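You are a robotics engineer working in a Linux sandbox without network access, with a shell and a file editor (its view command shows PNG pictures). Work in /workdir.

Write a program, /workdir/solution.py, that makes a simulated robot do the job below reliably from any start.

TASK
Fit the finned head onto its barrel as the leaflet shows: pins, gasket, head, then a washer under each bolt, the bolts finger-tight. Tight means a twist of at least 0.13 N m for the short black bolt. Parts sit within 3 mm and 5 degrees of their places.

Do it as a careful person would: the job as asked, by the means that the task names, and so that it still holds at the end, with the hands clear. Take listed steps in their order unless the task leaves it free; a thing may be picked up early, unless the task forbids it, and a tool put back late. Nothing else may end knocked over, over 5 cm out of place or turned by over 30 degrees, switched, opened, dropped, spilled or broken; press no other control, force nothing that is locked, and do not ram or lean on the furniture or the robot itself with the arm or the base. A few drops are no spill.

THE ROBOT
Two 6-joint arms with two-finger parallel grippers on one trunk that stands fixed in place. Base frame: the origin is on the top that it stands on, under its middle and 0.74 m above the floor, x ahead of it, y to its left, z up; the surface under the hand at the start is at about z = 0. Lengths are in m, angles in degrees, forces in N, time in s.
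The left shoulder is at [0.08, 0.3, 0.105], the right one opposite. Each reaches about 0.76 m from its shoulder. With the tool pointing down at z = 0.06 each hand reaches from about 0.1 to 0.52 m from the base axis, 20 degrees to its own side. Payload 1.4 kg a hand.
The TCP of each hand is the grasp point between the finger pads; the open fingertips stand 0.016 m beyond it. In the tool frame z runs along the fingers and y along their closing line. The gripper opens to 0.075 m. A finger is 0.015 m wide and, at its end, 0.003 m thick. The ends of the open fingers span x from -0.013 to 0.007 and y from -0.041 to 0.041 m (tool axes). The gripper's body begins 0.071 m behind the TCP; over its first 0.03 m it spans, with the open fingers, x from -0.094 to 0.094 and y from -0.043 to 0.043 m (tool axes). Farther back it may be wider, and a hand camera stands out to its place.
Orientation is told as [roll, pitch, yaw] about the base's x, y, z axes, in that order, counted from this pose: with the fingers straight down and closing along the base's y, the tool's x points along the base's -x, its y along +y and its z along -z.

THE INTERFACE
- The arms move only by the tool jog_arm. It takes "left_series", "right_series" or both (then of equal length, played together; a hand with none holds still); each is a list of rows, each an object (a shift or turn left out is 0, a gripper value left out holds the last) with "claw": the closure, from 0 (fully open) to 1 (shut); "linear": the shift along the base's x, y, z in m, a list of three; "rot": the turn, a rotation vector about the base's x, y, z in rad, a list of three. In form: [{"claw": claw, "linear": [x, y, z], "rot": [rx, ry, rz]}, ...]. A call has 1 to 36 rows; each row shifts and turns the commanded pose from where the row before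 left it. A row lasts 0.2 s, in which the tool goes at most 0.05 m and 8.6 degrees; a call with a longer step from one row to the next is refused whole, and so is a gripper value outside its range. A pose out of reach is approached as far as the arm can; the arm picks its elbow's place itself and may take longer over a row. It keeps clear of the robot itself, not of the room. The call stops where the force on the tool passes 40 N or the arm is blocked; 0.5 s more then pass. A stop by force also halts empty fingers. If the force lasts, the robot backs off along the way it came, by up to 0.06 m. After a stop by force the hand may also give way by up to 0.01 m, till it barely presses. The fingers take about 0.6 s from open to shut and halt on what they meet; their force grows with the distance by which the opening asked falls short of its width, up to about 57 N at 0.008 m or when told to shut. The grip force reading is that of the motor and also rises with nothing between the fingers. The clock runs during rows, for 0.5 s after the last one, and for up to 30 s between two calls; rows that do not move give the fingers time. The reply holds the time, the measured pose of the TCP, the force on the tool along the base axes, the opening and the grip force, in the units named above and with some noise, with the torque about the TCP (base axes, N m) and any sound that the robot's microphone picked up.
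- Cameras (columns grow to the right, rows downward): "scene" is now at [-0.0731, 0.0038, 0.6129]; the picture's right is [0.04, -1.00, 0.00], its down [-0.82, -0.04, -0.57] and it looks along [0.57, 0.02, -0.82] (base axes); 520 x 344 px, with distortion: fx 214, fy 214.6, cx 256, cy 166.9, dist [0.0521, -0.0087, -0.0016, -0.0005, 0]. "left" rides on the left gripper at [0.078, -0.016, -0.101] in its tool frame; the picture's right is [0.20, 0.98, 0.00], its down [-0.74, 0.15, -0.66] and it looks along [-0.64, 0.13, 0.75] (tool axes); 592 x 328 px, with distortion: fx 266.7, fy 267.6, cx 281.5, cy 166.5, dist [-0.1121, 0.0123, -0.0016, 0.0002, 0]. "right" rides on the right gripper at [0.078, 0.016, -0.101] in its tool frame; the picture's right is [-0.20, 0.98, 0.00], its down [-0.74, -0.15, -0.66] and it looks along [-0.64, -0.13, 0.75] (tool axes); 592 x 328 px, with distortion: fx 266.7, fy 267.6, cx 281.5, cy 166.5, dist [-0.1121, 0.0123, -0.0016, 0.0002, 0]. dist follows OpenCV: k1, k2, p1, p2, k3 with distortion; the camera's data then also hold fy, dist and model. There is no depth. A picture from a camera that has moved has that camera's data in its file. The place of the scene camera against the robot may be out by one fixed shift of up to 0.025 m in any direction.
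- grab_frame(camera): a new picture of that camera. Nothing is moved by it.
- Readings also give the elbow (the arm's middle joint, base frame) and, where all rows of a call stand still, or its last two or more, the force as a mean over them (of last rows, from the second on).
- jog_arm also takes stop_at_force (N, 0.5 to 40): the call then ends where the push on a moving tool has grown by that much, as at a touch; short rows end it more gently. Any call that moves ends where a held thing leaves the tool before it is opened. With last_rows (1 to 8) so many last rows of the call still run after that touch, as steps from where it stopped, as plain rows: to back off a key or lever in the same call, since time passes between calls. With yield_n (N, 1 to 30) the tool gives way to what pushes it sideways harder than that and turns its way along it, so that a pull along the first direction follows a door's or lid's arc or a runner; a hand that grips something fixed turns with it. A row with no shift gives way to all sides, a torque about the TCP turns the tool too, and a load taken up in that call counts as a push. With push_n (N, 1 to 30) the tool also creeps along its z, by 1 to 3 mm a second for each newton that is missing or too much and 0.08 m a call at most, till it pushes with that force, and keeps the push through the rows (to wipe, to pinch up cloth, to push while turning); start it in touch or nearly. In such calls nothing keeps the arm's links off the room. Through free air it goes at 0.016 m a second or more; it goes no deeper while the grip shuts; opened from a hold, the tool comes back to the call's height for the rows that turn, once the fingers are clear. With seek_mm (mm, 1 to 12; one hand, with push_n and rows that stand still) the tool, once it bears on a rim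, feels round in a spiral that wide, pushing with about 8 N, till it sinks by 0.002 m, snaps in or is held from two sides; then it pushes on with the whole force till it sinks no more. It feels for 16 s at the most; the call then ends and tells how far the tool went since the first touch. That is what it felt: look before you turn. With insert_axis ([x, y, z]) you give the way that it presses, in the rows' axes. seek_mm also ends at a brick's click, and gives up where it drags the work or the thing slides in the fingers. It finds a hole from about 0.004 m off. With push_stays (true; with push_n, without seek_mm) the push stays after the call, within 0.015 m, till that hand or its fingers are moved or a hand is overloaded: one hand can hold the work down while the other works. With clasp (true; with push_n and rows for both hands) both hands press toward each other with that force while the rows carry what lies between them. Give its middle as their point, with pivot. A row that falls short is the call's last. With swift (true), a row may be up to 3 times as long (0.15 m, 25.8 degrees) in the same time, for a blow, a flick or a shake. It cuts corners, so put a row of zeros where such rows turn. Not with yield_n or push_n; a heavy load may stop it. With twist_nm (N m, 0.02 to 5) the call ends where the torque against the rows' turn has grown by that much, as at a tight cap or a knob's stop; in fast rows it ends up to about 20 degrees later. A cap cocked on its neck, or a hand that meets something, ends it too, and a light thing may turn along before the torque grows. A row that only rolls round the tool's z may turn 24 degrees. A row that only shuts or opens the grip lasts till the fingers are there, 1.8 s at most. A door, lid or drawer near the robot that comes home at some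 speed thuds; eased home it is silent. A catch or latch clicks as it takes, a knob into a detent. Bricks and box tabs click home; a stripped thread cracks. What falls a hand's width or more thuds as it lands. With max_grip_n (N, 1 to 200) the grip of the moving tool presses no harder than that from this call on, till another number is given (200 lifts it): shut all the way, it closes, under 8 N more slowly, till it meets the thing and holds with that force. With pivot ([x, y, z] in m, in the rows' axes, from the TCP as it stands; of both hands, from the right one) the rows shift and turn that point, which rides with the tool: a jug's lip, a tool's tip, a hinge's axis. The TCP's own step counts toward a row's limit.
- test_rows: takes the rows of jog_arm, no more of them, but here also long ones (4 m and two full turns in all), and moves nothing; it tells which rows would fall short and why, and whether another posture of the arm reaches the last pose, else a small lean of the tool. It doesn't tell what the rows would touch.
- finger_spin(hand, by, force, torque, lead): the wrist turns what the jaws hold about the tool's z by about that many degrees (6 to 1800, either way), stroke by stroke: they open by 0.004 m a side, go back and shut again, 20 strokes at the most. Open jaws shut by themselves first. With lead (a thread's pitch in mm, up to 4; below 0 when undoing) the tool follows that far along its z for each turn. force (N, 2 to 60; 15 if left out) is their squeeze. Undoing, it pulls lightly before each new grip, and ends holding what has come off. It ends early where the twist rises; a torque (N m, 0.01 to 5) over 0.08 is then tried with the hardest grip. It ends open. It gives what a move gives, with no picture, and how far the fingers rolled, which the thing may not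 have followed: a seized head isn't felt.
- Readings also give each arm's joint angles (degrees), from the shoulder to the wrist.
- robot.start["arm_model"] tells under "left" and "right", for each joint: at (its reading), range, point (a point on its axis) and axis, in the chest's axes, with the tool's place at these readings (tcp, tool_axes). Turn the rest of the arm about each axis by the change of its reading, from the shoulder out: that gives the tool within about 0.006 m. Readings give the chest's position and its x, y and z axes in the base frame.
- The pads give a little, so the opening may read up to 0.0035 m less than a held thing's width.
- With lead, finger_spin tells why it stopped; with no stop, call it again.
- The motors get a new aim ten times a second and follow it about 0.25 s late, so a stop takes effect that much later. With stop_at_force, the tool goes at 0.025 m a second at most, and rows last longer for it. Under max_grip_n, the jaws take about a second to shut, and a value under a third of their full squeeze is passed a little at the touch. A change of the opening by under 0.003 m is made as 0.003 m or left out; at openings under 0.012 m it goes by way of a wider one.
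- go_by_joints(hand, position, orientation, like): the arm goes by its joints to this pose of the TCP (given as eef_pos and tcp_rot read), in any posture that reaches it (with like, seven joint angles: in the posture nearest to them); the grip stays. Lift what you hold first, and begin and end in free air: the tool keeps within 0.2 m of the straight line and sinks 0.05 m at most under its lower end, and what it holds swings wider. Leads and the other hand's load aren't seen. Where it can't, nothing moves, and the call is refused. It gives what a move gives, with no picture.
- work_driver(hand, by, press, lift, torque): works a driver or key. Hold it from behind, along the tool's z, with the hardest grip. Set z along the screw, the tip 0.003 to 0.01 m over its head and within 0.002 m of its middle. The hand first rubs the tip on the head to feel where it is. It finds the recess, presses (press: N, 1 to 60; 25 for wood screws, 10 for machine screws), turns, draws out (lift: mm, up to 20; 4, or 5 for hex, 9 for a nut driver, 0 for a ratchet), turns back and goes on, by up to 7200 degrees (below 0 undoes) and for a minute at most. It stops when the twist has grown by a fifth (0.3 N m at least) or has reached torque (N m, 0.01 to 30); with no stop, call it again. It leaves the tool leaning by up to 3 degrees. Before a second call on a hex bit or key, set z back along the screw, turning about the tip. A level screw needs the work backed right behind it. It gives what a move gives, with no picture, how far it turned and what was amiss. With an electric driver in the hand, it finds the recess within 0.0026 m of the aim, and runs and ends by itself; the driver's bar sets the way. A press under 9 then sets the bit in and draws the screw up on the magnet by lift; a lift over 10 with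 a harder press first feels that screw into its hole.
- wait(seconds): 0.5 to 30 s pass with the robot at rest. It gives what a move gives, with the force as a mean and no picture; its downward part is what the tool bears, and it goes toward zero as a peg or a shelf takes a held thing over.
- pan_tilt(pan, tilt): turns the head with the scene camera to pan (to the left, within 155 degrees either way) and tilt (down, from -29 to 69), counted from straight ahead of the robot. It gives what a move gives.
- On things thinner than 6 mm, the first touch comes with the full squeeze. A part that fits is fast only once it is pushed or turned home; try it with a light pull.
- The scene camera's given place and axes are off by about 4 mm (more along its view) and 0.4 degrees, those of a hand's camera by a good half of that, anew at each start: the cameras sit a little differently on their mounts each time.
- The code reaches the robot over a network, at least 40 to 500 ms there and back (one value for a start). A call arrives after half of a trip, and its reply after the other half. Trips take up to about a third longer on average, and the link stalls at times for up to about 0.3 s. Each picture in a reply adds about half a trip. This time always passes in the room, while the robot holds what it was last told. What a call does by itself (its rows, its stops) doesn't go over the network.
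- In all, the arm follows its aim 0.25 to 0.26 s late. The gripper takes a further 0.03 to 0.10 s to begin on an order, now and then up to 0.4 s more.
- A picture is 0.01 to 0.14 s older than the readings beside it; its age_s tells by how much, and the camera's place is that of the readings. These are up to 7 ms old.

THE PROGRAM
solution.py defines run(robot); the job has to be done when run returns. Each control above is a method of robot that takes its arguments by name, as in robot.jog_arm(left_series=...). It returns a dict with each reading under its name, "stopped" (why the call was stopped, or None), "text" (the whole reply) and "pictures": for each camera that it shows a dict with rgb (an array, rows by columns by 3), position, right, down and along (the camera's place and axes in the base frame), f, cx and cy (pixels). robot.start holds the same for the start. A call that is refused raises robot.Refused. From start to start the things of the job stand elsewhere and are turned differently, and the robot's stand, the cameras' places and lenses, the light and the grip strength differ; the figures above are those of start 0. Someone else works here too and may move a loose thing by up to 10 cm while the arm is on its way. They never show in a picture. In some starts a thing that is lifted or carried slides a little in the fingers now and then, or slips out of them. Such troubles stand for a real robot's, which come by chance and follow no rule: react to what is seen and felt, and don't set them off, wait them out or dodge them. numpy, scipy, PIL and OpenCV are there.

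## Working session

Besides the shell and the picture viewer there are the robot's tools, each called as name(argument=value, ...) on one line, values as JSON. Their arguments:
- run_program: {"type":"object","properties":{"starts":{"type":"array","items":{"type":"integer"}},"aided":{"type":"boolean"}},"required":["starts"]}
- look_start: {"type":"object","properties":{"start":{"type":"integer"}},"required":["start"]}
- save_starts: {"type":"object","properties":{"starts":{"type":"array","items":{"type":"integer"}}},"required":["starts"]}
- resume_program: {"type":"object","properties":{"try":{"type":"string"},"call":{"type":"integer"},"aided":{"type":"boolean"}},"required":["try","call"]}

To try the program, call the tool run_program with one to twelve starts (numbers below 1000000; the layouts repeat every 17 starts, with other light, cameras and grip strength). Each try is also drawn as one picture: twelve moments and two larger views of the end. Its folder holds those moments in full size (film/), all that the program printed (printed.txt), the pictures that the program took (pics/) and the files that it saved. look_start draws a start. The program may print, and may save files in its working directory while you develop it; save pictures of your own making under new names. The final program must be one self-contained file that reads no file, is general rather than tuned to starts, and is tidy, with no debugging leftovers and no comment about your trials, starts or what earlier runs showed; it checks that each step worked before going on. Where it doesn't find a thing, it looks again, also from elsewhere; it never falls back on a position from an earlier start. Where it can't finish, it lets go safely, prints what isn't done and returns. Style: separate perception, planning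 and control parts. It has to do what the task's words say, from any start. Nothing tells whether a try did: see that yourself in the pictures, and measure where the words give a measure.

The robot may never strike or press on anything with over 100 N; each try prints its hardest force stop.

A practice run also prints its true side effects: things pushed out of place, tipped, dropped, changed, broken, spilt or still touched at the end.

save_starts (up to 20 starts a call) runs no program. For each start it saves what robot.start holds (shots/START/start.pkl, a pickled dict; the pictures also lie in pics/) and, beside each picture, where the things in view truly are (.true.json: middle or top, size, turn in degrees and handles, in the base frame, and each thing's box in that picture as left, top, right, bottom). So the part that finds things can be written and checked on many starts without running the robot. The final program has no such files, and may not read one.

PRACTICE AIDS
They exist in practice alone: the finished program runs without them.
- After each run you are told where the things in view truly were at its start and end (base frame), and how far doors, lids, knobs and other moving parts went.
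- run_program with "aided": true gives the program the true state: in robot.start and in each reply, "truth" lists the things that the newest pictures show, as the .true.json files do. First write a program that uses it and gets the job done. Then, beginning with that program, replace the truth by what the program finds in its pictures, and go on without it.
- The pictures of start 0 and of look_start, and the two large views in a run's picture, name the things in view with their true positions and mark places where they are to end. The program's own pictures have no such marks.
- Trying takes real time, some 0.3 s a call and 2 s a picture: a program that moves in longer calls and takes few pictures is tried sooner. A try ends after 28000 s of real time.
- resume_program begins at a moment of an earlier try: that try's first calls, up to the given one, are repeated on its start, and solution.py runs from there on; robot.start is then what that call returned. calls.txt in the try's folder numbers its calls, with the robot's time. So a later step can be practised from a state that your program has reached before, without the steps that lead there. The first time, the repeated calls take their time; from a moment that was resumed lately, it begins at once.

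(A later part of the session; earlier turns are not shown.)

```bash
cd /workdir; ls; ls dev runs; cat dev/base0.py
```

```text
dev
pics
runs
shots
solution.py
start0
v
dev:
D1.pkl
D2.pkl
base0.py
e1.py
e2.py
e3.py
e4.py
e5.py
fitkin.py
g1.py
g2.py
g3.py
g4.py
g5.py
g6.py
g7.py
g8.py
g9.py
kin.py
mont.py
vis0.py

runs:
002_start1
003_start0
004_start0
005_start0
005_start11
005_start7
006_start7
007_start10
008_start10
import numpy as np, cv2, pickle, time
from scipy.spatial.transform import Rotation as Rot
R0=np.diag([-1.,1,-1])
def rpy2R(r): return Rot.from_euler('xyz',r,degrees=True).as_matrix()@R0
def R2rpy(R): return Rot.from_matrix(R@R0).as_euler('xyz',degrees=True)
LOG=[]
class H:
    def __init__(s,robot): s.r=robot; s.last=robot.start; LOG.append(('start',robot.start))
    def call(s,name,**k):
        t=time.time()
        r=getattr(s.r,name)(**k); LOG.append((name,k,r))
        if 'left_eef_pos' in r or 'right_eef_pos' in r: s.last={**s.last,**r}
        return r
    def pose(s,h): return np.array(s.last[h+'_eef_pos']),rpy2R(s.last[h+'_tcp_rot'])
    def rel(s,h,d,rv=(0,0,0),claw=None,step=0.03,still=0,**k):
        d=np.array(d,float); rv=np.array(rv,float)
        n=int(max(1,np.ceil(np.linalg.norm(d)/step),np.ceil(np.linalg.norm(rv)/np.radians(8))))
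        rows=[{'linear':list(d/n),'rot':list(rv/n)} for i in range(n)]+[{} for i in range(still)]
        if claw is not None: rows[0]['claw']=claw
        return s.call('jog_arm',**{h+'_series':rows},**k)
    def go(s,h,p,rpy,**k):
        p0,R=s.pose(h)
        r=s.rel(h,np.array(p)-p0,Rot.from_matrix(rpy2R(rpy)@R.T).as_rotvec(),**k)
        print(h,'go',np.round(p,4),rpy,'->',r[h+'_eef_pos'],r[h+'_tcp_rot'],r[h+'_joint angles'],r['stopped'],list(r.get('pictures',{})))
        return r
    def save(s): pickle.dump(LOG,open('log.pkl','wb'))
def rx(a): c,s=np.cos(a),np.sin(a); return np.array([[1,0,0],[0,c,-s],[0,s,c]])
def ry(a): c,s=np.cos(a),np.sin(a); return np.array([[c,0,s],[0,1,0],[-s,0,c]])
def rz(a): c,s=np.cos(a),np.sin(a); return np.array([[c,-s,0],[s,c,0],[0,0,1]])
SG={'left':1,'right':-1}
def fk(h,q):
    sg=SG[h]; q=np.radians(q)
    R=rz(-sg*q[0]); p=np.array([0.06,0.3*sg,0.105])+R@[0.02,0,0]
    R=R@ry(q[1]); p=p+R@[0,0,0.264]
    R=R@ry(q[2]); p=p+R@[-0.06,0,0.245]
    R=R@ry(q[3]-np.pi); p=p+R@[0,0,-0.0743]
    R=R@rx(sg*(q[4]-np.pi/2))@rz(sg*q[5]); p=p+R@[-0.044,0,-0.1658]
    return p,R@R0
LO=np.array([-148,-88,2,-88,2,-118.]); HI=np.array([173,118,175,88,178,118.])
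def ik(h,p,R):
    sg=SG[h]; A=R@R0; w=np.array(p)-A@[-0.044,0,-0.1658]-[0.06,0.3*sg,0.105]
    az=np.arctan2(w[1],w[0]); B=rz(-az)@A
    roll=-np.arcsin(np.clip(B[1,2],-1,1)); pitch=np.arctan2(B[0,2],B[2,2]); spin=np.arctan2(B[1,0],B[1,1])
    r=np.hypot(w[0],w[1])-0.02+0.0743*np.sin(pitch); z=w[2]+0.0743*np.cos(pitch)
    L1=0.264; L2=np.hypot(0.06,0.245); c=(r*r+z*z-L1*L1-L2*L2)/(2*L1*L2)
    if abs(c)>1: return None
    e=np.arccos(c); q2=np.arctan2(r,z)-np.arctan2(L2*np.sin(e),L1+L2*c); q3=e+np.arctan2(0.06,0.245)
    return np.degrees([-sg*az,q2,q3,pitch+np.pi-q2-q3,np.pi/2+sg*roll,sg*spin])
def ok(q,m=2): return q is not None and (q>LO+m).all() and (q<HI-m).all()
def q6(r,h): return np.delete(r[h+'_joint angles'],2)
def jgo(s,h,q,still=2,speed=1.0,claw=None,**k):
    q0=q6(s.last,h); n=1
    while True:
        P=[fk(h,q0+(q-q0)*i/n) for i in range(n+1)]
        rows=[{'linear':list(b[0]-a[0]),'rot':list(Rot.from_matrix(b[1]@a[1].T).as_rotvec())} for a,b in zip(P,P[1:])]
        if all(np.linalg.norm(r['linear'])<0.04*speed and np.linalg.norm(r['rot'])<0.14*speed for r in rows): break
        n+=1
    if claw is not None: rows[0]['claw']=claw
    rows+=[{}]*still
    while rows:
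        r=s.call('jog_arm',**{h+'_series':rows[:36]},**k); rows=rows[36:]
    return r
H.jgo=jgo
def show(r,h,tag=''):
    print(tag,r['time_s'],r[h+'_eef_pos'],r[h+'_tcp_rot'],list(q6(r,h).tolist()),'F',r[h+'_wrist_force'],'T',r[h+'_wrist_torque'],'w',r[h+'_gripper_width'],r[h+'_gripper_force'],r['stopped'] or '')
def jac(h,q):
    p,R=fk(h,q); J=np.zeros((6,6))
    for i in range(6):
        d=np.zeros(6); d[i]=1e-3; p2,R2=fk(h,q+d); J[:,i]=np.r_[p2-p,Rot.from_matrix(R2@R.T).as_rotvec()]/1e-3
    return J
def qfit(r,h):
    q=q6(r,h); p,R=fk(h,q); J=jac(h,q)
    e=np.r_[np.array(r[h+'_eef_pos'])-p,Rot.from_matrix(rpy2R(r[h+'_tcp_rot'])@R.T).as_rotvec()]
    W=np.array([1/5e-5]*3+[1/np.radians(0.04)]*3)
    return q+np.linalg.lstsq(np.vstack([J*W[:,None],np.eye(6)/0.04]),np.r_[e*W,np.zeros(6)],rcond=None)[0]
def row(a,b): return {'linear':list(b[0]-a[0]),'rot':list(Rot.from_matrix(b[1]@a[1].T).as_rotvec())}
```

```bash
cd /workdir; cat dev/vis0.py; cat dev/mont.py
```

```text
import numpy as np, cv2, pickle
from scipy.spatial.transform import Rotation as Rot
from scipy.optimize import least_squares
from scipy import ndimage as ndi
def rz(a): c,s=np.cos(a),np.sin(a); return np.array([[c,-s,0],[s,c,0],[0,0,1]])
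def T(R,p):
    M=np.eye(4); M[:3,:3]=R; M[:3,3]=p; return M
def app(M,P): return np.asarray(P)@M[:3,:3].T+M[:3,3]
def ex(v): return T(Rot.from_rotvec(v[3:]).as_matrix(),v[:3])
def lg(M): return np.r_[M[:3,3],Rot.from_matrix(M[:3,:3]).as_rotvec()]
inv=np.linalg.inv
def campose(pic): return T(Rot.from_matrix(np.array([pic['right'],pic['down'],pic['along']]).T).as_matrix(),pic['position'])
def proj(pic,Pc):
    x=Pc[...,0]/Pc[...,2]; y=Pc[...,1]/Pc[...,2]; k1,k2,p1,p2,k3=pic['dist']; r=x*x+y*y; g=1+r*(k1+r*(k2+r*k3))
    return np.stack([pic['f']*(x*g+2*p1*x*y+p2*(r+2*x*x))+pic['cx'],pic['fy']*(y*g+p1*(r+2*y*y)+2*p2*x*y)+pic['cy']],-1)
def rays(pic,uv):
    K=np.array([[pic['f'],0,pic['cx']],[0,pic['fy'],pic['cy']],[0,0,1]])
    n=cv2.undistortPointsIter(np.asarray(uv,float).reshape(-1,1,2),K,np.array(pic['dist'],float),None,None,(1,30,0)).reshape(-1,2)
    return np.c_[n,np.ones(len(n))]
def ortho(pic,C,O,z,half,res):
    g=np.arange(-half,half,res)+res/2; X,Y=np.meshgrid(g,-g)
    uv=proj(pic,app(inv(C)@O,np.stack([X,Y,np.full_like(X,z)],-1))).astype(np.float32)
    return cv2.remap(pic['rgb'],uv[...,0],uv[...,1],cv2.INTER_CUBIC)
def pics(run,cam):
    L=pickle.load(open(f'/workdir/runs/{run}/log.pkl','rb')); out=[]; last={}
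    for e in L:
        r=e[-1]; last={**last,**r}
        if cam in r.get('pictures',{}): out.append((r['pictures'][cam],dict(last)))
    return out
def save(f,im): cv2.imwrite(f,im[...,::-1] if im.ndim==3 else im)
def circle(cx,cy,z,r,n=None,pol=0):
    n=n or max(16,int(2*np.pi*r/0.002)); a=np.arange(n)*2*np.pi/n
    return np.c_[cx+r*np.cos(a),cy+r*np.sin(a),np.full(n,z),-np.sin(a),np.cos(a),np.zeros(n),np.full(n,pol)]
def line(a,b,step=0.003,pol=0):
    a=np.array(a,float);b=np.array(b,float); L=np.linalg.norm(b-a); n=max(2,int(L/step)); s=(np.arange(n)+.5)/n
    return np.c_[a+np.outer(s,b-a),np.tile((b-a)/L,(n,1)),np.full(n,pol)]
def rrect(hx,hy,r,z,pol=0,cy=0):
    out=[]
    for k,(sx,sy) in enumerate([(1,1),(-1,1),(-1,-1),(1,-1)]):
        c=circle(sx*(hx-r),sy*(hy-r)+cy,z,r,24,pol); out.append(c[k*6:k*6+6])
    out+=[line([hx,-hy+r+cy,z],[hx,hy-r+cy,z],pol=pol),line([hx-r,hy+cy,z],[-hx+r,hy+cy,z],pol=pol),line([-hx,hy-r+cy,z],[-hx,-hy+r+cy,z],pol=pol),line([-hx+r,-hy+cy,z],[hx-r,-hy+cy,z],pol=pol)]
    return np.vstack(out)
def measure(pic,M,E,reach,mask=None):
    """returns target uv, normal, weight"""
    img=pic.setdefault('sm',cv2.GaussianBlur(pic['rgb'].astype(np.float32),(0,0),0.7))
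    Pc=app(M,E[:,:3]); uv=proj(pic,Pc); t=proj(pic,app(M,E[:,:3]+1e-4*E[:,3:6]))-uv; t/=np.linalg.norm(t,axis=1)[:,None]
    n=np.c_[t[:,1],-t[:,0]]   # points to the left of tangent (inside of ccw loops seen from above)
    s=np.arange(-reach-1,reach+1.01,0.5); xy=(uv[:,None]+s[None,:,None]*n[:,None]).astype(np.float32)
    prof=cv2.remap(img,xy[...,0],xy[...,1],cv2.INTER_CUBIC,borderMode=cv2.BORDER_REPLICATE)
    d=prof[:,2:]-prof[:,:-2]; g=np.linalg.norm(d,axis=2)/1.73; s=s[1:-1]
    pol=E[:,6]; g=np.where((pol[:,None]*d.sum(2))<0,0,g)
    pk=(g[:,1:-1]>=g[:,2:])&(g[:,1:-1]>=g[:,:-2]); sc=np.where(pk,g[:,1:-1]*np.exp(-0.5*(s[1:-1]/(0.7*reach))**2),0)
    i=sc.argmax(1)+1; k=np.arange(len(i)); a,b,c=g[k,i-1],g[k,i],g[k,i+1]
    off=s[i]+0.25*(a-c)/np.minimum(a-2*b+c,-1e-6)
    H,W=img.shape[:2]; okk=(sc.max(1)>2.5)&(Pc[:,2]>0.02)&(uv[:,0]>2)&(uv[:,0]<W-3)&(uv[:,1]>2)&(uv[:,1]<H-3)&(np.hypot(Pc[:,0],Pc[:,1])<1.9*Pc[:,2])
    if mask is not None: okk&=~mask[np.clip(uv[:,1].round().astype(int),0,H-1),np.clip(uv[:,0].round().astype(int),0,W-1)]
    return uv+off[:,None]*n,n,np.where(okk,np.minimum(b/12,1),0)
def track(pic,M,E,reaches=(10,8,6,4,3,2,2),mask=None,prior=(0.02,0.1)):
    M0=M
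    for reach in reaches:
        tg,n,w=measure(pic,M,E,reach,mask)
        for it in range(3):
            f=lambda M:((proj(pic,app(M,E[:,:3]))-tg)*n).sum(1)
            r=f(M); J=np.stack([(f(M@ex(1e-5*e))-r)/1e-5 for e in np.eye(6)],1)
            ww=w/(1+(r/(0.25*reach))**2)
            Wp=np.diag(1/np.repeat(prior,3)**2)*4
            M=M@ex(-np.linalg.solve((J.T*ww)@J+Wp,(J.T*ww)@r+Wp@lg(inv(M0)@M)))
    r=f(M)
    return M,((w>0)&(np.abs(r)<0.8)).mean(),(tg,n,ww,r,(J.T*ww)@J)
def draw(pic,M,E,sc=2,im=None,col=(0,255,0)):
    if im is None: im=cv2.resize(pic['rgb'],None,fx=sc,fy=sc,interpolation=cv2.INTER_CUBIC)
    Pc=app(M,E[:,:3]); Pc=Pc[(Pc[:,2]>0.01)&(np.hypot(Pc[:,0],Pc[:,1])<1.9*Pc[:,2])]
    for u,v in (proj(pic,Pc)+0.5)*sc-0.5: cv2.circle(im,(int(round(u)),int(round(v))),0 if sc<3 else 1,col,-1)
    return im
def grid(ims,cols):
    ims=list(ims)
    while len(ims)%cols: ims.append(np.zeros_like(ims[0]))
    return np.vstack([np.hstack(ims[i:i+cols]) for i in range(0,len(ims),cols)])
def truth(r,name): return [o for o in r['truth'] if o['name']==name]
def deck(z,g=(0.038,0.034,0.043,-0.008,0.0055,0.0053,0.026,0.056,0.052,0.012),pol=-1):
    bx,by,px,py,rb,rp,rc,hx,hy,rr=g
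    return np.vstack([circle(sx*bx,sy*by,z,rb,20,pol) for sx in (1,-1) for sy in (1,-1)]+[circle(sx*px,py,z,rp,20,pol) for sx in (1,-1)]+[circle(0,0,z,rc,60),rrect(hx,hy,rr,z)])
def mount(cam):
    s=1 if cam=='left' else -1
    R=np.array([[0.203*s,-0.7384,-0.6431],[0.9792,0.153*s,0.1333*s],[0,-0.6568,0.7541]])
    return T(Rot.from_matrix(R).as_matrix(),[0.0781,-0.0162*s,-0.1002])
FING=[np.array([[7,0,15.5],[7,2.7,15.5],[-2,0,14.5],[-2,2.7,14.5],[7,7,-11],[7,0,-11],[-24,0,-11],[-20,6,-11]])/1000,
      np.array([[7,7,-11],[7,0,-11],[-24,0,-11],[-20,6,-11],[7,25,-54],[7,26,-63],[7,0,-63],[-55,0,-52],[-45,24,-52],[-55,0,-71],[-45,24,-71]])/1000]
def fmask(pic,cam,w,grow=4):
    Mi=inv(mount(cam)); m=np.zeros(pic['rgb'].shape[:2],np.uint8)
    for s in (1,-1):
        for F in FING:
            uv=proj(pic,app(Mi,(F+[0,w/2,0])*[1,s,1])); cv2.fillConvexPoly(m,cv2.convexHull(uv.round().astype(np.int32)),1)
    B=np.array([[x,y,z] for x in (-0.05,0.008) for y in np.linspace(-0.055,0.055,5) for z in (-0.061,-0.075)])
    cv2.fillConvexPoly(m,cv2.convexHull(proj(pic,app(Mi,B)).round().astype(np.int32)),1)
    return cv2.dilate(m,np.ones((2*grow+1,)*2,np.uint8))>0
def oriented(pic,mask,sig=1.0):
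    img=cv2.GaussianBlur(pic['rgb'].astype(np.float32),(0,0),sig)
    gx=cv2.Sobel(img,cv2.CV_32F,1,0)/8; gy=cv2.Sobel(img,cv2.CV_32F,0,1)/8
    a=(gx*gx-gy*gy).mean(2); b=(2*gx*gy).mean(2); m=np.hypot(a,b); k=1/(m+9)
    out=[]
    for i in range(8):
        r=np.maximum((a*np.cos(i*np.pi/4)+b*np.sin(i*np.pi/4))*k,0)**2
        r=cv2.GaussianBlur(cv2.dilate(r,np.ones((3,3))),(0,0),1.2); r[mask]=0.3; out.append(r)
    return out
def search(pic,M,E,mask,reach=48,rolls=(-4,0,4),scales=(0.92,1,1.08),top=4):
    O=[np.pad(o,reach+60,constant_values=0.3)[::2,::2] for o in oriented(pic,mask)]; c=M[:3,3]; cands=[]; k=reach//2
    for ro in rolls:
        for sc in scales:
            Rr=Rot.from_rotvec(c/np.linalg.norm(c)*np.radians(ro)).as_matrix(); M1=T(Rr@M[:3,:3],c*sc)
            Pc=app(M1,E[:,:3]); uv=proj(pic,Pc); t=proj(pic,app(M1,E[:,:3]+1e-4*E[:,3:6]))-uv
            b=np.round(np.arctan2(-t[:,0],t[:,1])/(np.pi/8)).astype(int)%8
            S=np.zeros((2*k+1,)*2,np.float32); H,W=mask.shape
            for (u,v),bi in zip(uv,b):
                if -58<u<W+58 and -58<v<H+58:
                    i,j=int(round((v+60)/2)),int(round((u+60)/2)); S+=O[bi][i:i+2*k+1,j:j+2*k+1]
                else: S+=0.3
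            i,j=np.unravel_index(S.argmax(),S.shape); c0=proj(pic,c); d=rays(pic,[c0,c0+[2*(j-k),2*(i-k)]]); d/=np.linalg.norm(d,axis=1)[:,None]
            cands.append((S.max()/len(E),T(Rot.from_rotvec(np.cross(d[0],d[1])).as_matrix(),[0,0,0])@M1))
    cands.sort(key=lambda x:-x[0]); return cands[:top]
def locate(pic,M,E,mask):
    res=[track(pic,M1,E,(6,5,4,3,2,2),mask) for s,M1 in search(pic,M,E,mask)]
    return max(res,key=lambda r:r[1])
def headE(z=0.028,rb=0.0135,rh=0.006,zc=0.055,rc=0.01):
    return np.vstack([circle(sx*0.038,sy*0.034,z,r,n,pol) for sx in (1,-1) for sy in (1,-1) for r,n,pol in ((rb,30,0),(rh,20,-1))]+[circle(0,0,zc,rc,30)])
import sys,cv2,numpy as np,glob,os
# usage: mont.py out cols scale [rot] files...
out,cols,sc=sys.argv[1],int(sys.argv[2]),float(sys.argv[3]); fs=sys.argv[4:]
rot=fs[0]=='rot'
if rot: fs=fs[1:]
ims=[]
for f in fs:
    im=cv2.imread(f)
    if rot: im=im[::-1,::-1].copy()
    im=cv2.resize(im,None,fx=sc,fy=sc,interpolation=cv2.INTER_CUBIC if sc>1 else cv2.INTER_AREA)
    cv2.putText(im,os.path.basename(f)[:-4],(3,14),0,0.5,(0,0,255),1); ims.append(im)
h=max(i.shape[0] for i in ims); w=max(i.shape[1] for i in ims)
ims=[np.pad(i,((0,h-i.shape[0]),(0,w-i.shape[1]),(0,0))) for i in ims]
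while len(ims)%cols: ims.append(np.zeros_like(ims[0]))
cv2.imwrite(out,np.vstack([np.hstack(ims[i:i+cols]) for i in range(0,len(ims),cols)]))
```

View /workdir/start0/pics/000_scene.png

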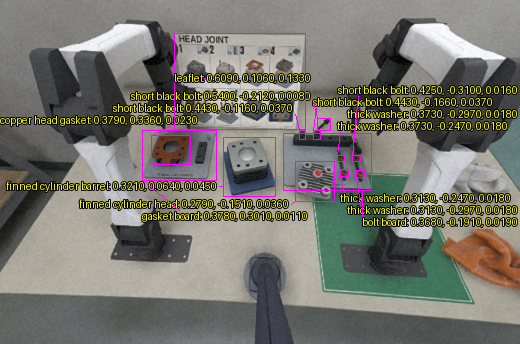

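```bash
cd /workdir; ls shots/0 shots/0/pics; python3 -c "
import pickle,json
s=pickle.load(open('shots/0/start.pkl','rb'))
print(s.keys())
print(s['text'][:1500])
import glob
for f in sorted(glob.glob('shots/0/pics/*true.json')):
    print(f)
    d=json.load(open(f))
    for o in (d if isinstance(d,list) else d.get('things',d)): print('  ',o)
" | cut -c1-330 | head -60; ls runs/005_start0 runs/005_start0/pics | head -80; ls v
```

```text
shots/0:
pics
start.pkl

shots/0/pics:
000_left.json
000_left.png
000_left.true.json
000_right.json
000_right.png
000_right.true.json
000_scene.json
000_scene.png
000_scene.true.json
dict_keys(['stopped', 'text', 'time_s', 'left_eef_pos', 'left_tcp_rot', 'left_wrist_force', 'left_wrist_torque', 'left_gripper_width', 'left_gripper_force', 'left_joint angles', 'left_elbow', 'right_eef_pos', 'right_tcp_rot', 'right_wrist_force', 'right_wrist_torque', 'right_gripper_width', 'right_gripper_force', 'right_joint an
time_s: 0.0
left_eef_pos: [0.3969, 0.2941, 0.1177]
left_tcp_rot: [-0.6, 0.3, 0.2]
left_wrist_force: [0.2, -0.6, 0.4]
left_wrist_torque: [-0.05, 0.01, -0.03]
left_gripper_width: 0.075
left_gripper_force: 0.1
left_joint angles: [0.6, 24.8, 0.0, 76.0, 79.5, 89.4, 0.8]
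left_elbow: [0.1911, 0.2988, 0.3449]
right_eef_pos: [0.3973, -0.2941, 0.1252]
right_tcp_rot: [0.7, 0.7, -0.3]
right_wrist_force: [-0.7, -0.3, 0.7]
right_wrist_torque: [0.02, -0.03, 0.02]
right_gripper_width: 0.075
right_gripper_force: 0.0
right_joint angles: [0.5, 25.3, 0.0, 73.6, 81.7, 89.2, 0.8]
right_elbow: [0.1929, -0.2991, 0.3439]
chest position: [0.0001, -0.0001, 0.1049]
chest axes: [[1.0, 0.0, 0.0], [0.0, 1.0, 0.0], [0.0, 0.0, 1.0]]
head pan, tilt: [2.5, 55.1]
shots/0/pics/000_left.true.json
   {'name': 'finned cylinder barrel', 'centre': [0.321, 0.064, 0.045], 'size': [0.17, 0.144, 0.09], 'yaw': -163.0, 'tilt': 0, 'foot_top_z': [0.0, 0.09], 'box': [-36, -30, 110, 46]}
   {'name': 'locating pin', 'centre': [0.311, 0.442, 0.012], 'size': [0.01, 0.01, 0.024], 'yaw': -25.0, 'tilt': 0, 'foot_top_z': [0.0, 0.024], 'box': [495, -5, 530, 20]}
   {'name': 'locating pin', 'centre': [0.44, 0.215, 0.02], 'size': [0.01, 0.01, 0.024], 'yaw': 163.0, 'tilt': 0, 'foot_top_z': [0.008, 0.032], 'box': [169, 91, 189, 115]}
   {'name': 'copper head gasket', 'centre': [0.379, 0.336, 0.023], 'size': [0.112, 0.126, 0.002], 'yaw': -89.0, 'tilt': 0, 'foot_top_z': [0.022, 0.024], 'box': [259, -41, 443, 142]}
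   {'name': 'finned cylinder head', 'centre': [0.279, -0.151, 0.036], 'size': [0.112, 0.104, 0.055], 'yaw': 166.0, 'tilt': 0, 'foot_top_z': [0.008, 0.063]}
   {'name': 'thick washer', 'centre': [0.313, -0.247, 0.018], 'size': [0.023, 0.023, 0.004], 'yaw': -90.0, 'tilt': 0, 'foot_top_z': [0.016, 0.02]}
   {'name': 'thick washer', 'centre': [0.313, -0.297, 0.018], 'size': [0.023, 0.023, 0.004], 'yaw': -90.0, 'tilt': 0, 'foot_top_z': [0.016, 0.02]}
   {'name': 'thick washer', 'centre': [0.373, -0.247, 0.018], 'size': [0.023, 0.023, 0.004], 'yaw': -90.0, 'tilt': 0, 'foot_top_z': [0.016, 0.02]}
   {'name': 'thick washer', 'centre': [0.373, -0.297, 0.018], 'size': [0.023, 0.023, 0.004], 'yaw': -90.0, 'tilt': 0, 'foot_top_z': [0.016, 0.02]}
   {'name': 'short black bolt', 'centre': [0.443, -0.116, 0.037], 'size': [0.021, 0.021, 0.058], 'yaw': -90.0, 'tilt': 0, 'foot_top_z': [0.008, 0.066]}
   {'name': 'short black bolt', 'centre': [0.443, -0.166, 0.037], 'size': [0.021, 0.021, 0.058], 'yaw': -90.0, 'tilt': 0, 'foot_top_z': [0.008, 0.066]}
   {'name': 'short black bolt', 'centre': [0.425, -0.31, 0.016], 'size': [0.021, 0.021, 0.058], 'yaw': 56.0, 'tilt': 83, 'foot_top_z': [0.001, 0.032]}
   {'name': 'short black bolt', 'centre': [0.54, -0.212, 0.008], 'size': [0.021, 0.021, 0.058], 'yaw': 44.0, 'tilt': 83, 'foot_top_z': [-0.008, 0.025]}
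   {'name': 'gasket board', 'centre': [0.378, 0.301, 0.011], 'size': [0.21, 0.21, 0.022], 'yaw': -89.0, 'tilt': 0, 'foot_top_z': [0.0, 0.022], 'box': [145, -35, 488, 163]}
   {'name': 'bolt board', 'centre': [0.368, -0.191, 0.019], 'size': [0.27, 0.21, 0.038], 'yaw': -90.0, 'tilt': 0, 'foot_top_z': [0.0, 0.038]}
   {'name': 'leaflet', 'centre': [0.609, 0.106, 0.133], 'size': [0.42, 0.193, 0.265], 'yaw': -89.0, 'tilt': 0, 'foot_top_z': [0.0, 0.265], 'box': [-41, 106, 281, 372]}
shots/0/pics/000_right.true.json
   {'name': 'finned cylinder barrel', 'centre': [0.321, 0.064, 0.045], 'size': [0.17, 0.144, 0.09], 'yaw': -163.0, 'tilt': 0, 'foot_top_z': [0.0, 0.09], 'box': [584, -1, 600, 44]}
   {'name': 'locating pin', 'centre': [0.311, 0.442, 0.012], 'size': [0.01, 0.01, 0.024], 'yaw': -25.0, 'tilt': 0, 'foot_top_z': [0.0, 0.024]}
   {'name': 'locating pin', 'centre': [0.44, 0.215, 0.02], 'size': [0.01, 0.01, 0.024], 'yaw': 163.0, 'tilt': 0, 'foot_top_z': [0.008, 0.032]}
   {'name': 'copper head gasket', 'centre': [0.379, 0.336, 0.023], 'size': [0.112, 0.126, 0.002], 'yaw': -89.0, 'tilt': 0, 'foot_top_z': [0.022, 0.024]}
   {'name': 'finned cylinder head', 'centre': [0.279, -0.151, 0.036], 'size': [0.112, 0.104, 0.055], 'yaw': 166.0, 'tilt': 0, 'foot_top_z': [0.008, 0.063]}
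   {'name': 'thick washer', 'centre': [0.313, -0.247, 0.018], 'size': [0.023, 0.023, 0.004], 'yaw': -90.0, 'tilt': 0, 'foot_top_z': [0.016, 0.02]}
   {'name': 'thick washer', 'centre': [0.313, -0.297, 0.018], 'size': [0.023, 0.023, 0.004], 'yaw': -90.0, 'tilt': 0, 'foot_top_z': [0.016, 0.02], 'box': [224, -41, 260, -22]}
   {'name': 'thick washer', 'centre': [0.373, -0.247, 0.018], 'size': [0.023, 0.023, 0.004], 'yaw': -90.0, 'tilt': 0, 'foot_top_z': [0.016, 0.02], 'box': [313, 16, 345, 50]}
   {'name': 'thick washer', 'centre': [0.373, -0.297, 0.018], 'size': [0.023, 0.023, 0.004], 'yaw': -90.0, 'tilt': 0, 'foot_top_z': [0.016, 0.02], 'box': [248, 31, 279, 64]}
   {'name': 'short black bolt', 'centre': [0.443, -0.116, 0.037], 'size': [0.021, 0.021, 0.058], 'yaw': -90.0, 'tilt': 0, 'foot_top_z': [0.008, 0.066], 'box': [482, 91, 522, 124]}
   {'name': 'short black bolt', 'centre': [0.443, -0.166, 0.037], 'size': [0.021, 0.021, 0.058], 'yaw': -90.0, 'tilt': 0, 'foot_top_z': [0.008, 0.066], 'box': [428, 101, 464, 134]}
   {'name': 'short black bolt', 'centre': [0.425, -0.31, 0.016], 'size': [0.021, 0.021, 0.058], 'yaw': 56.0, 'tilt': 83, 'foot_top_z': [0.001, 0.032], 'box': [240, 77, 277, 138]}
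   {'name': 'short black bolt', 'centre': [0.54, -0.212, 0.008], 'size': [0.021, 0.021, 0.058], 'yaw': 44.0, 'tilt': 83, 'foot_top_z': [-0.008, 0.025], 'box': [349, 182, 367, 202]}
   {'name': 'gasket board', 'centre': [0.378, 0.301, 0.011], 'size': [0.21, 0.21, 0.022], 'yaw': -89.0, 'tilt': 0, 'foot_top_z': [0.0, 0.022]}
   {'name': 'bolt board', 'centre': [0.368, -0.191, 0.019], 'size': [0.27, 0.21, 0.038], 'yaw': -90.0, 'tilt': 0, 'foot_top_z': [0.0, 0.038], 'box': [196, -39, 561, 151]}
   {'name': 'leaflet', 'centre': [0.609, 0.106, 0.133], 'size': [0.42, 0.193, 0.265], 'yaw': -89.0, 'tilt': 0, 'foot_top_z': [0.0, 0.265], 'box': [437, 102, 605, 363]}
shots/0/pics/000_scene.true.json
   {'name': 'finned cylinder barrel', 'centre': [0.321, 0.064, 0.045], 'size': [0.17, 0.144, 0.09], 'yaw': -163.0, 'tilt': 0, 'foot_top_z': [0.0, 0.09], 'box': [223, 137, 275, 196]}
   {'name': 'locating pin', 'centre': [0.311, 0.442, 0.012], 'size': [0.01, 0.01, 0.024], 'yaw': -25.0, 'tilt': 0, 'foot_top_z': [0.0, 0.024]}
   {'name': 'locating pin', 'centre': [0.44, 0.215, 0.02], 'size': [0.01, 0.01, 0.024], 'yaw': 163.0, 'tilt': 0, 'foot_top_z': [0.008, 0.032]}
   {'name': 'copper head gasket', 'centre': [0.379, 0.336, 0.023], 'size': [0.112, 0.126, 0.002], 'yaw': -89.0, 'tilt': 0, 'foot_top_z': [0.022, 0.024], 'box': [151, 135, 190, 164]}
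runs/005_start0:
calls.txt
film
film.png
log.pkl
out.txt
pics
printed.txt
solution.py

runs/005_start0/pics:
000_left.json
000_left.png
000_right.json
000_right.png
000_scene.json
000_scene.png
005_left.json
005_left.png
008_left.json
008_left.png
012_left.json
012_left.png
015_left.json
015_left.png
019_left.json
019_left.png
023_left.json
023_left.png
027_left.json
027_left.png
030_left.json
030_left.png
034_left.json
034_left.png
037_left.json
037_left.png
041_left.json
041_left.png
045_left.json
045_left.png
048_left.json
048_left.png
052_left.json
052_left.png
056_left.json
056_left.png
059_left.json
059_left.png
063_left.json
063_left.png
067_left.json
067_left.png
070_left.json
070_left.png
074_left.json
074_left.png
077_left.json
077_left.png
081_left.json
081_left.png
087_right.json
087_right.png
091_right.json
091_right.png
094_right.json
094_right.png
098_right.json
098_right.png
101_right.json
101_right.png
105_right.json
105_right.png
108_right.json
108_right.png
112_right.json
112_right.png
115_right.json
115_right.png
119_right.json
a.png
b.png
c.png
left.png
right.png
```

```bash
cd /workdir; python3 - <<'E'
import json,glob,numpy as np
for s in range(17):
    d=json.load(open(f'shots/{s}/pics/000_scene.true.json'))
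    d=d if isinstance(d,list) else d['things']
    def f(n): return [o for o in d if n in o['name']]
    fm=lambda o:'(%d,%d,%d|%d%s)'%(*(np.array(o['centre'])*1000),o['yaw'],'' if o['tilt']==0 else ' t%d'%o['tilt'])
    print(s,'B',*map(fm,f('barrel')),'H',*map(fm,f('head')[1:] if len(f('head'))>1 else f('cylinder head')),'G',*map(fm,f('gasket')[:1]),'P',*map(fm,f('pin')),'L',*map(fm,f('leaflet')))
    print('    BB',*map(fm,f('bolt board')),'b',*map(fm,f('black bolt')))
E
ls runs/005_start0/pics/*left.png | sed -n '2,23p' | xargs echo; python3 dev/mont.py v/a.png 3 0.9 rot $(ls runs/005_start0/pics/*left.png | sed -n '2,23p' | awk 'NR%3==1') runs/005_start0/pics/087_right.png
```

```text
0 B (321,64,45|-163) H (279,-151,36|166) G (379,336,23|-89) P (311,442,12|-25) (440,215,20|163) L (609,106,133|-89)
    BB (368,-191,19|-90) b (443,-116,37|-90) (443,-166,37|-90) (425,-310,16|56 t83) (540,-212,8|44 t83)
1 B (326,-23,45|143) H (354,-233,36|-90) G (360,249,23|-92) P (404,158,20|-146) (451,250,20|133) L (607,-17,133|-92)
    BB (373,-288,19|-90) b (449,-213,37|-90) (430,-455,8|112 t83) (448,-313,37|-90) (448,-363,37|-90)
2 B (347,69,45|-68) H (258,-133,36|36) G (319,339,23|-90) P (412,352,20|-3) (342,435,12|-156) L (580,-22,133|-90)
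    BB (318,-191,19|-90) b (363,-205,16|120 t83) (355,-115,16|-179 t83) (392,-354,8|-113 t83) (370,-269,16|36 t83)
3 B (218,115,45|164) H (216,-82,36|-2) G (255,375,23|-83) P (334,435,20|-13) (349,483,12|41) L (511,10,133|-88)
    BB (268,-141,19|-90) b (363,-39,16|115 t83) (306,-189,20|65 t96) (303,-96,16|50 t83) (343,-261,16|153 t83)
4 B (340,33,45|-178) H (264,-157,36|32) G (296,286,23|-76) P (385,194,13|-76 t90) (391,311,20|-80) L (569,-24,133|-94)
    BB (316,-222,19|-91) b (392,-148,37|-91) (365,-323,16|105 t83) (286,-388,8|-32 t83) (363,-241,16|80 t83)
5 B (316,70,45|-106) H (313,-145,36|-94) G (331,375,23|-82) P (292,267,20|-162) (434,343,20|176) L (629,31,133|-90)
    BB (368,-191,19|-90) b (413,-96,16|60 t83) (443,-166,37|-90) (443,-216,37|-90) (428,-326,13|-49 t96)
6 B (358,19,45|-90) H (277,-178,36|123) G (367,279,23|-81) P (310,172,20|119) (378,196,20|69) L (625,-25,133|-91)
    BB (368,-241,19|-90) b (443,-166,37|-90) (443,-216,37|-90) (431,-366,16|-52 t83) (419,-300,16|3 t83)
7 B (277,73,45|18) H (187,-126,36|117) G (269,339,23|-90) P (185,234,20|34) (328,415,12|-12) L (521,27,133|-87)
    BB (268,-191,19|-90) b (308,-94,16|76 t83) (404,-102,8|161 t83) (343,-216,37|-90) (264,-346,8|-44 t83)
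8 B (243,57,45|97) H (223,-151,36|-162) G (272,341,23|-95) P (177,336,20|102) (350,293,20|136) L (533,106,133|-91)
    BB (268,-191,19|-90) b (343,-116,37|-90) (343,-166,37|-90) (249,-343,13|-104 t72) (341,-310,16|-179 t83)
runs/005_start0/pics/005_left.png runs/005_start0/pics/008_left.png runs/005_start0/pics/012_left.png runs/005_start0/pics/015_left.png runs/005_start0/pics/019_left.png runs/005_start0/pics/023_left.png runs/005_start0/pics/027_left.png runs/005_start0/pics/030_left.png runs/005_start0/pics/034_left.png runs/005_start0/pics/037_left.png runs/005_start0/pics/041_left.png runs/005_start0/pics/045_left.png runs/005_start0/pics/048_left.png runs/005_start0/pics/052_left.png runs/005_start0/pics/056_left.png runs/005_start0/pics/059_left.png runs/005_start0/pics/063_left.png runs/005_start0/pics/067_left.png runs/005_start0/pics/070_left.png runs/005_start0/pics/074_left.png runs/005_start0/pics/077_left.png runs/005_start0/pics/081_left.pngTraceback (most recent call last):
  File "<stdin>", line 7, in <module>
  File "<stdin>", line 6, in <lambda>
KeyError: 'yaw'
```

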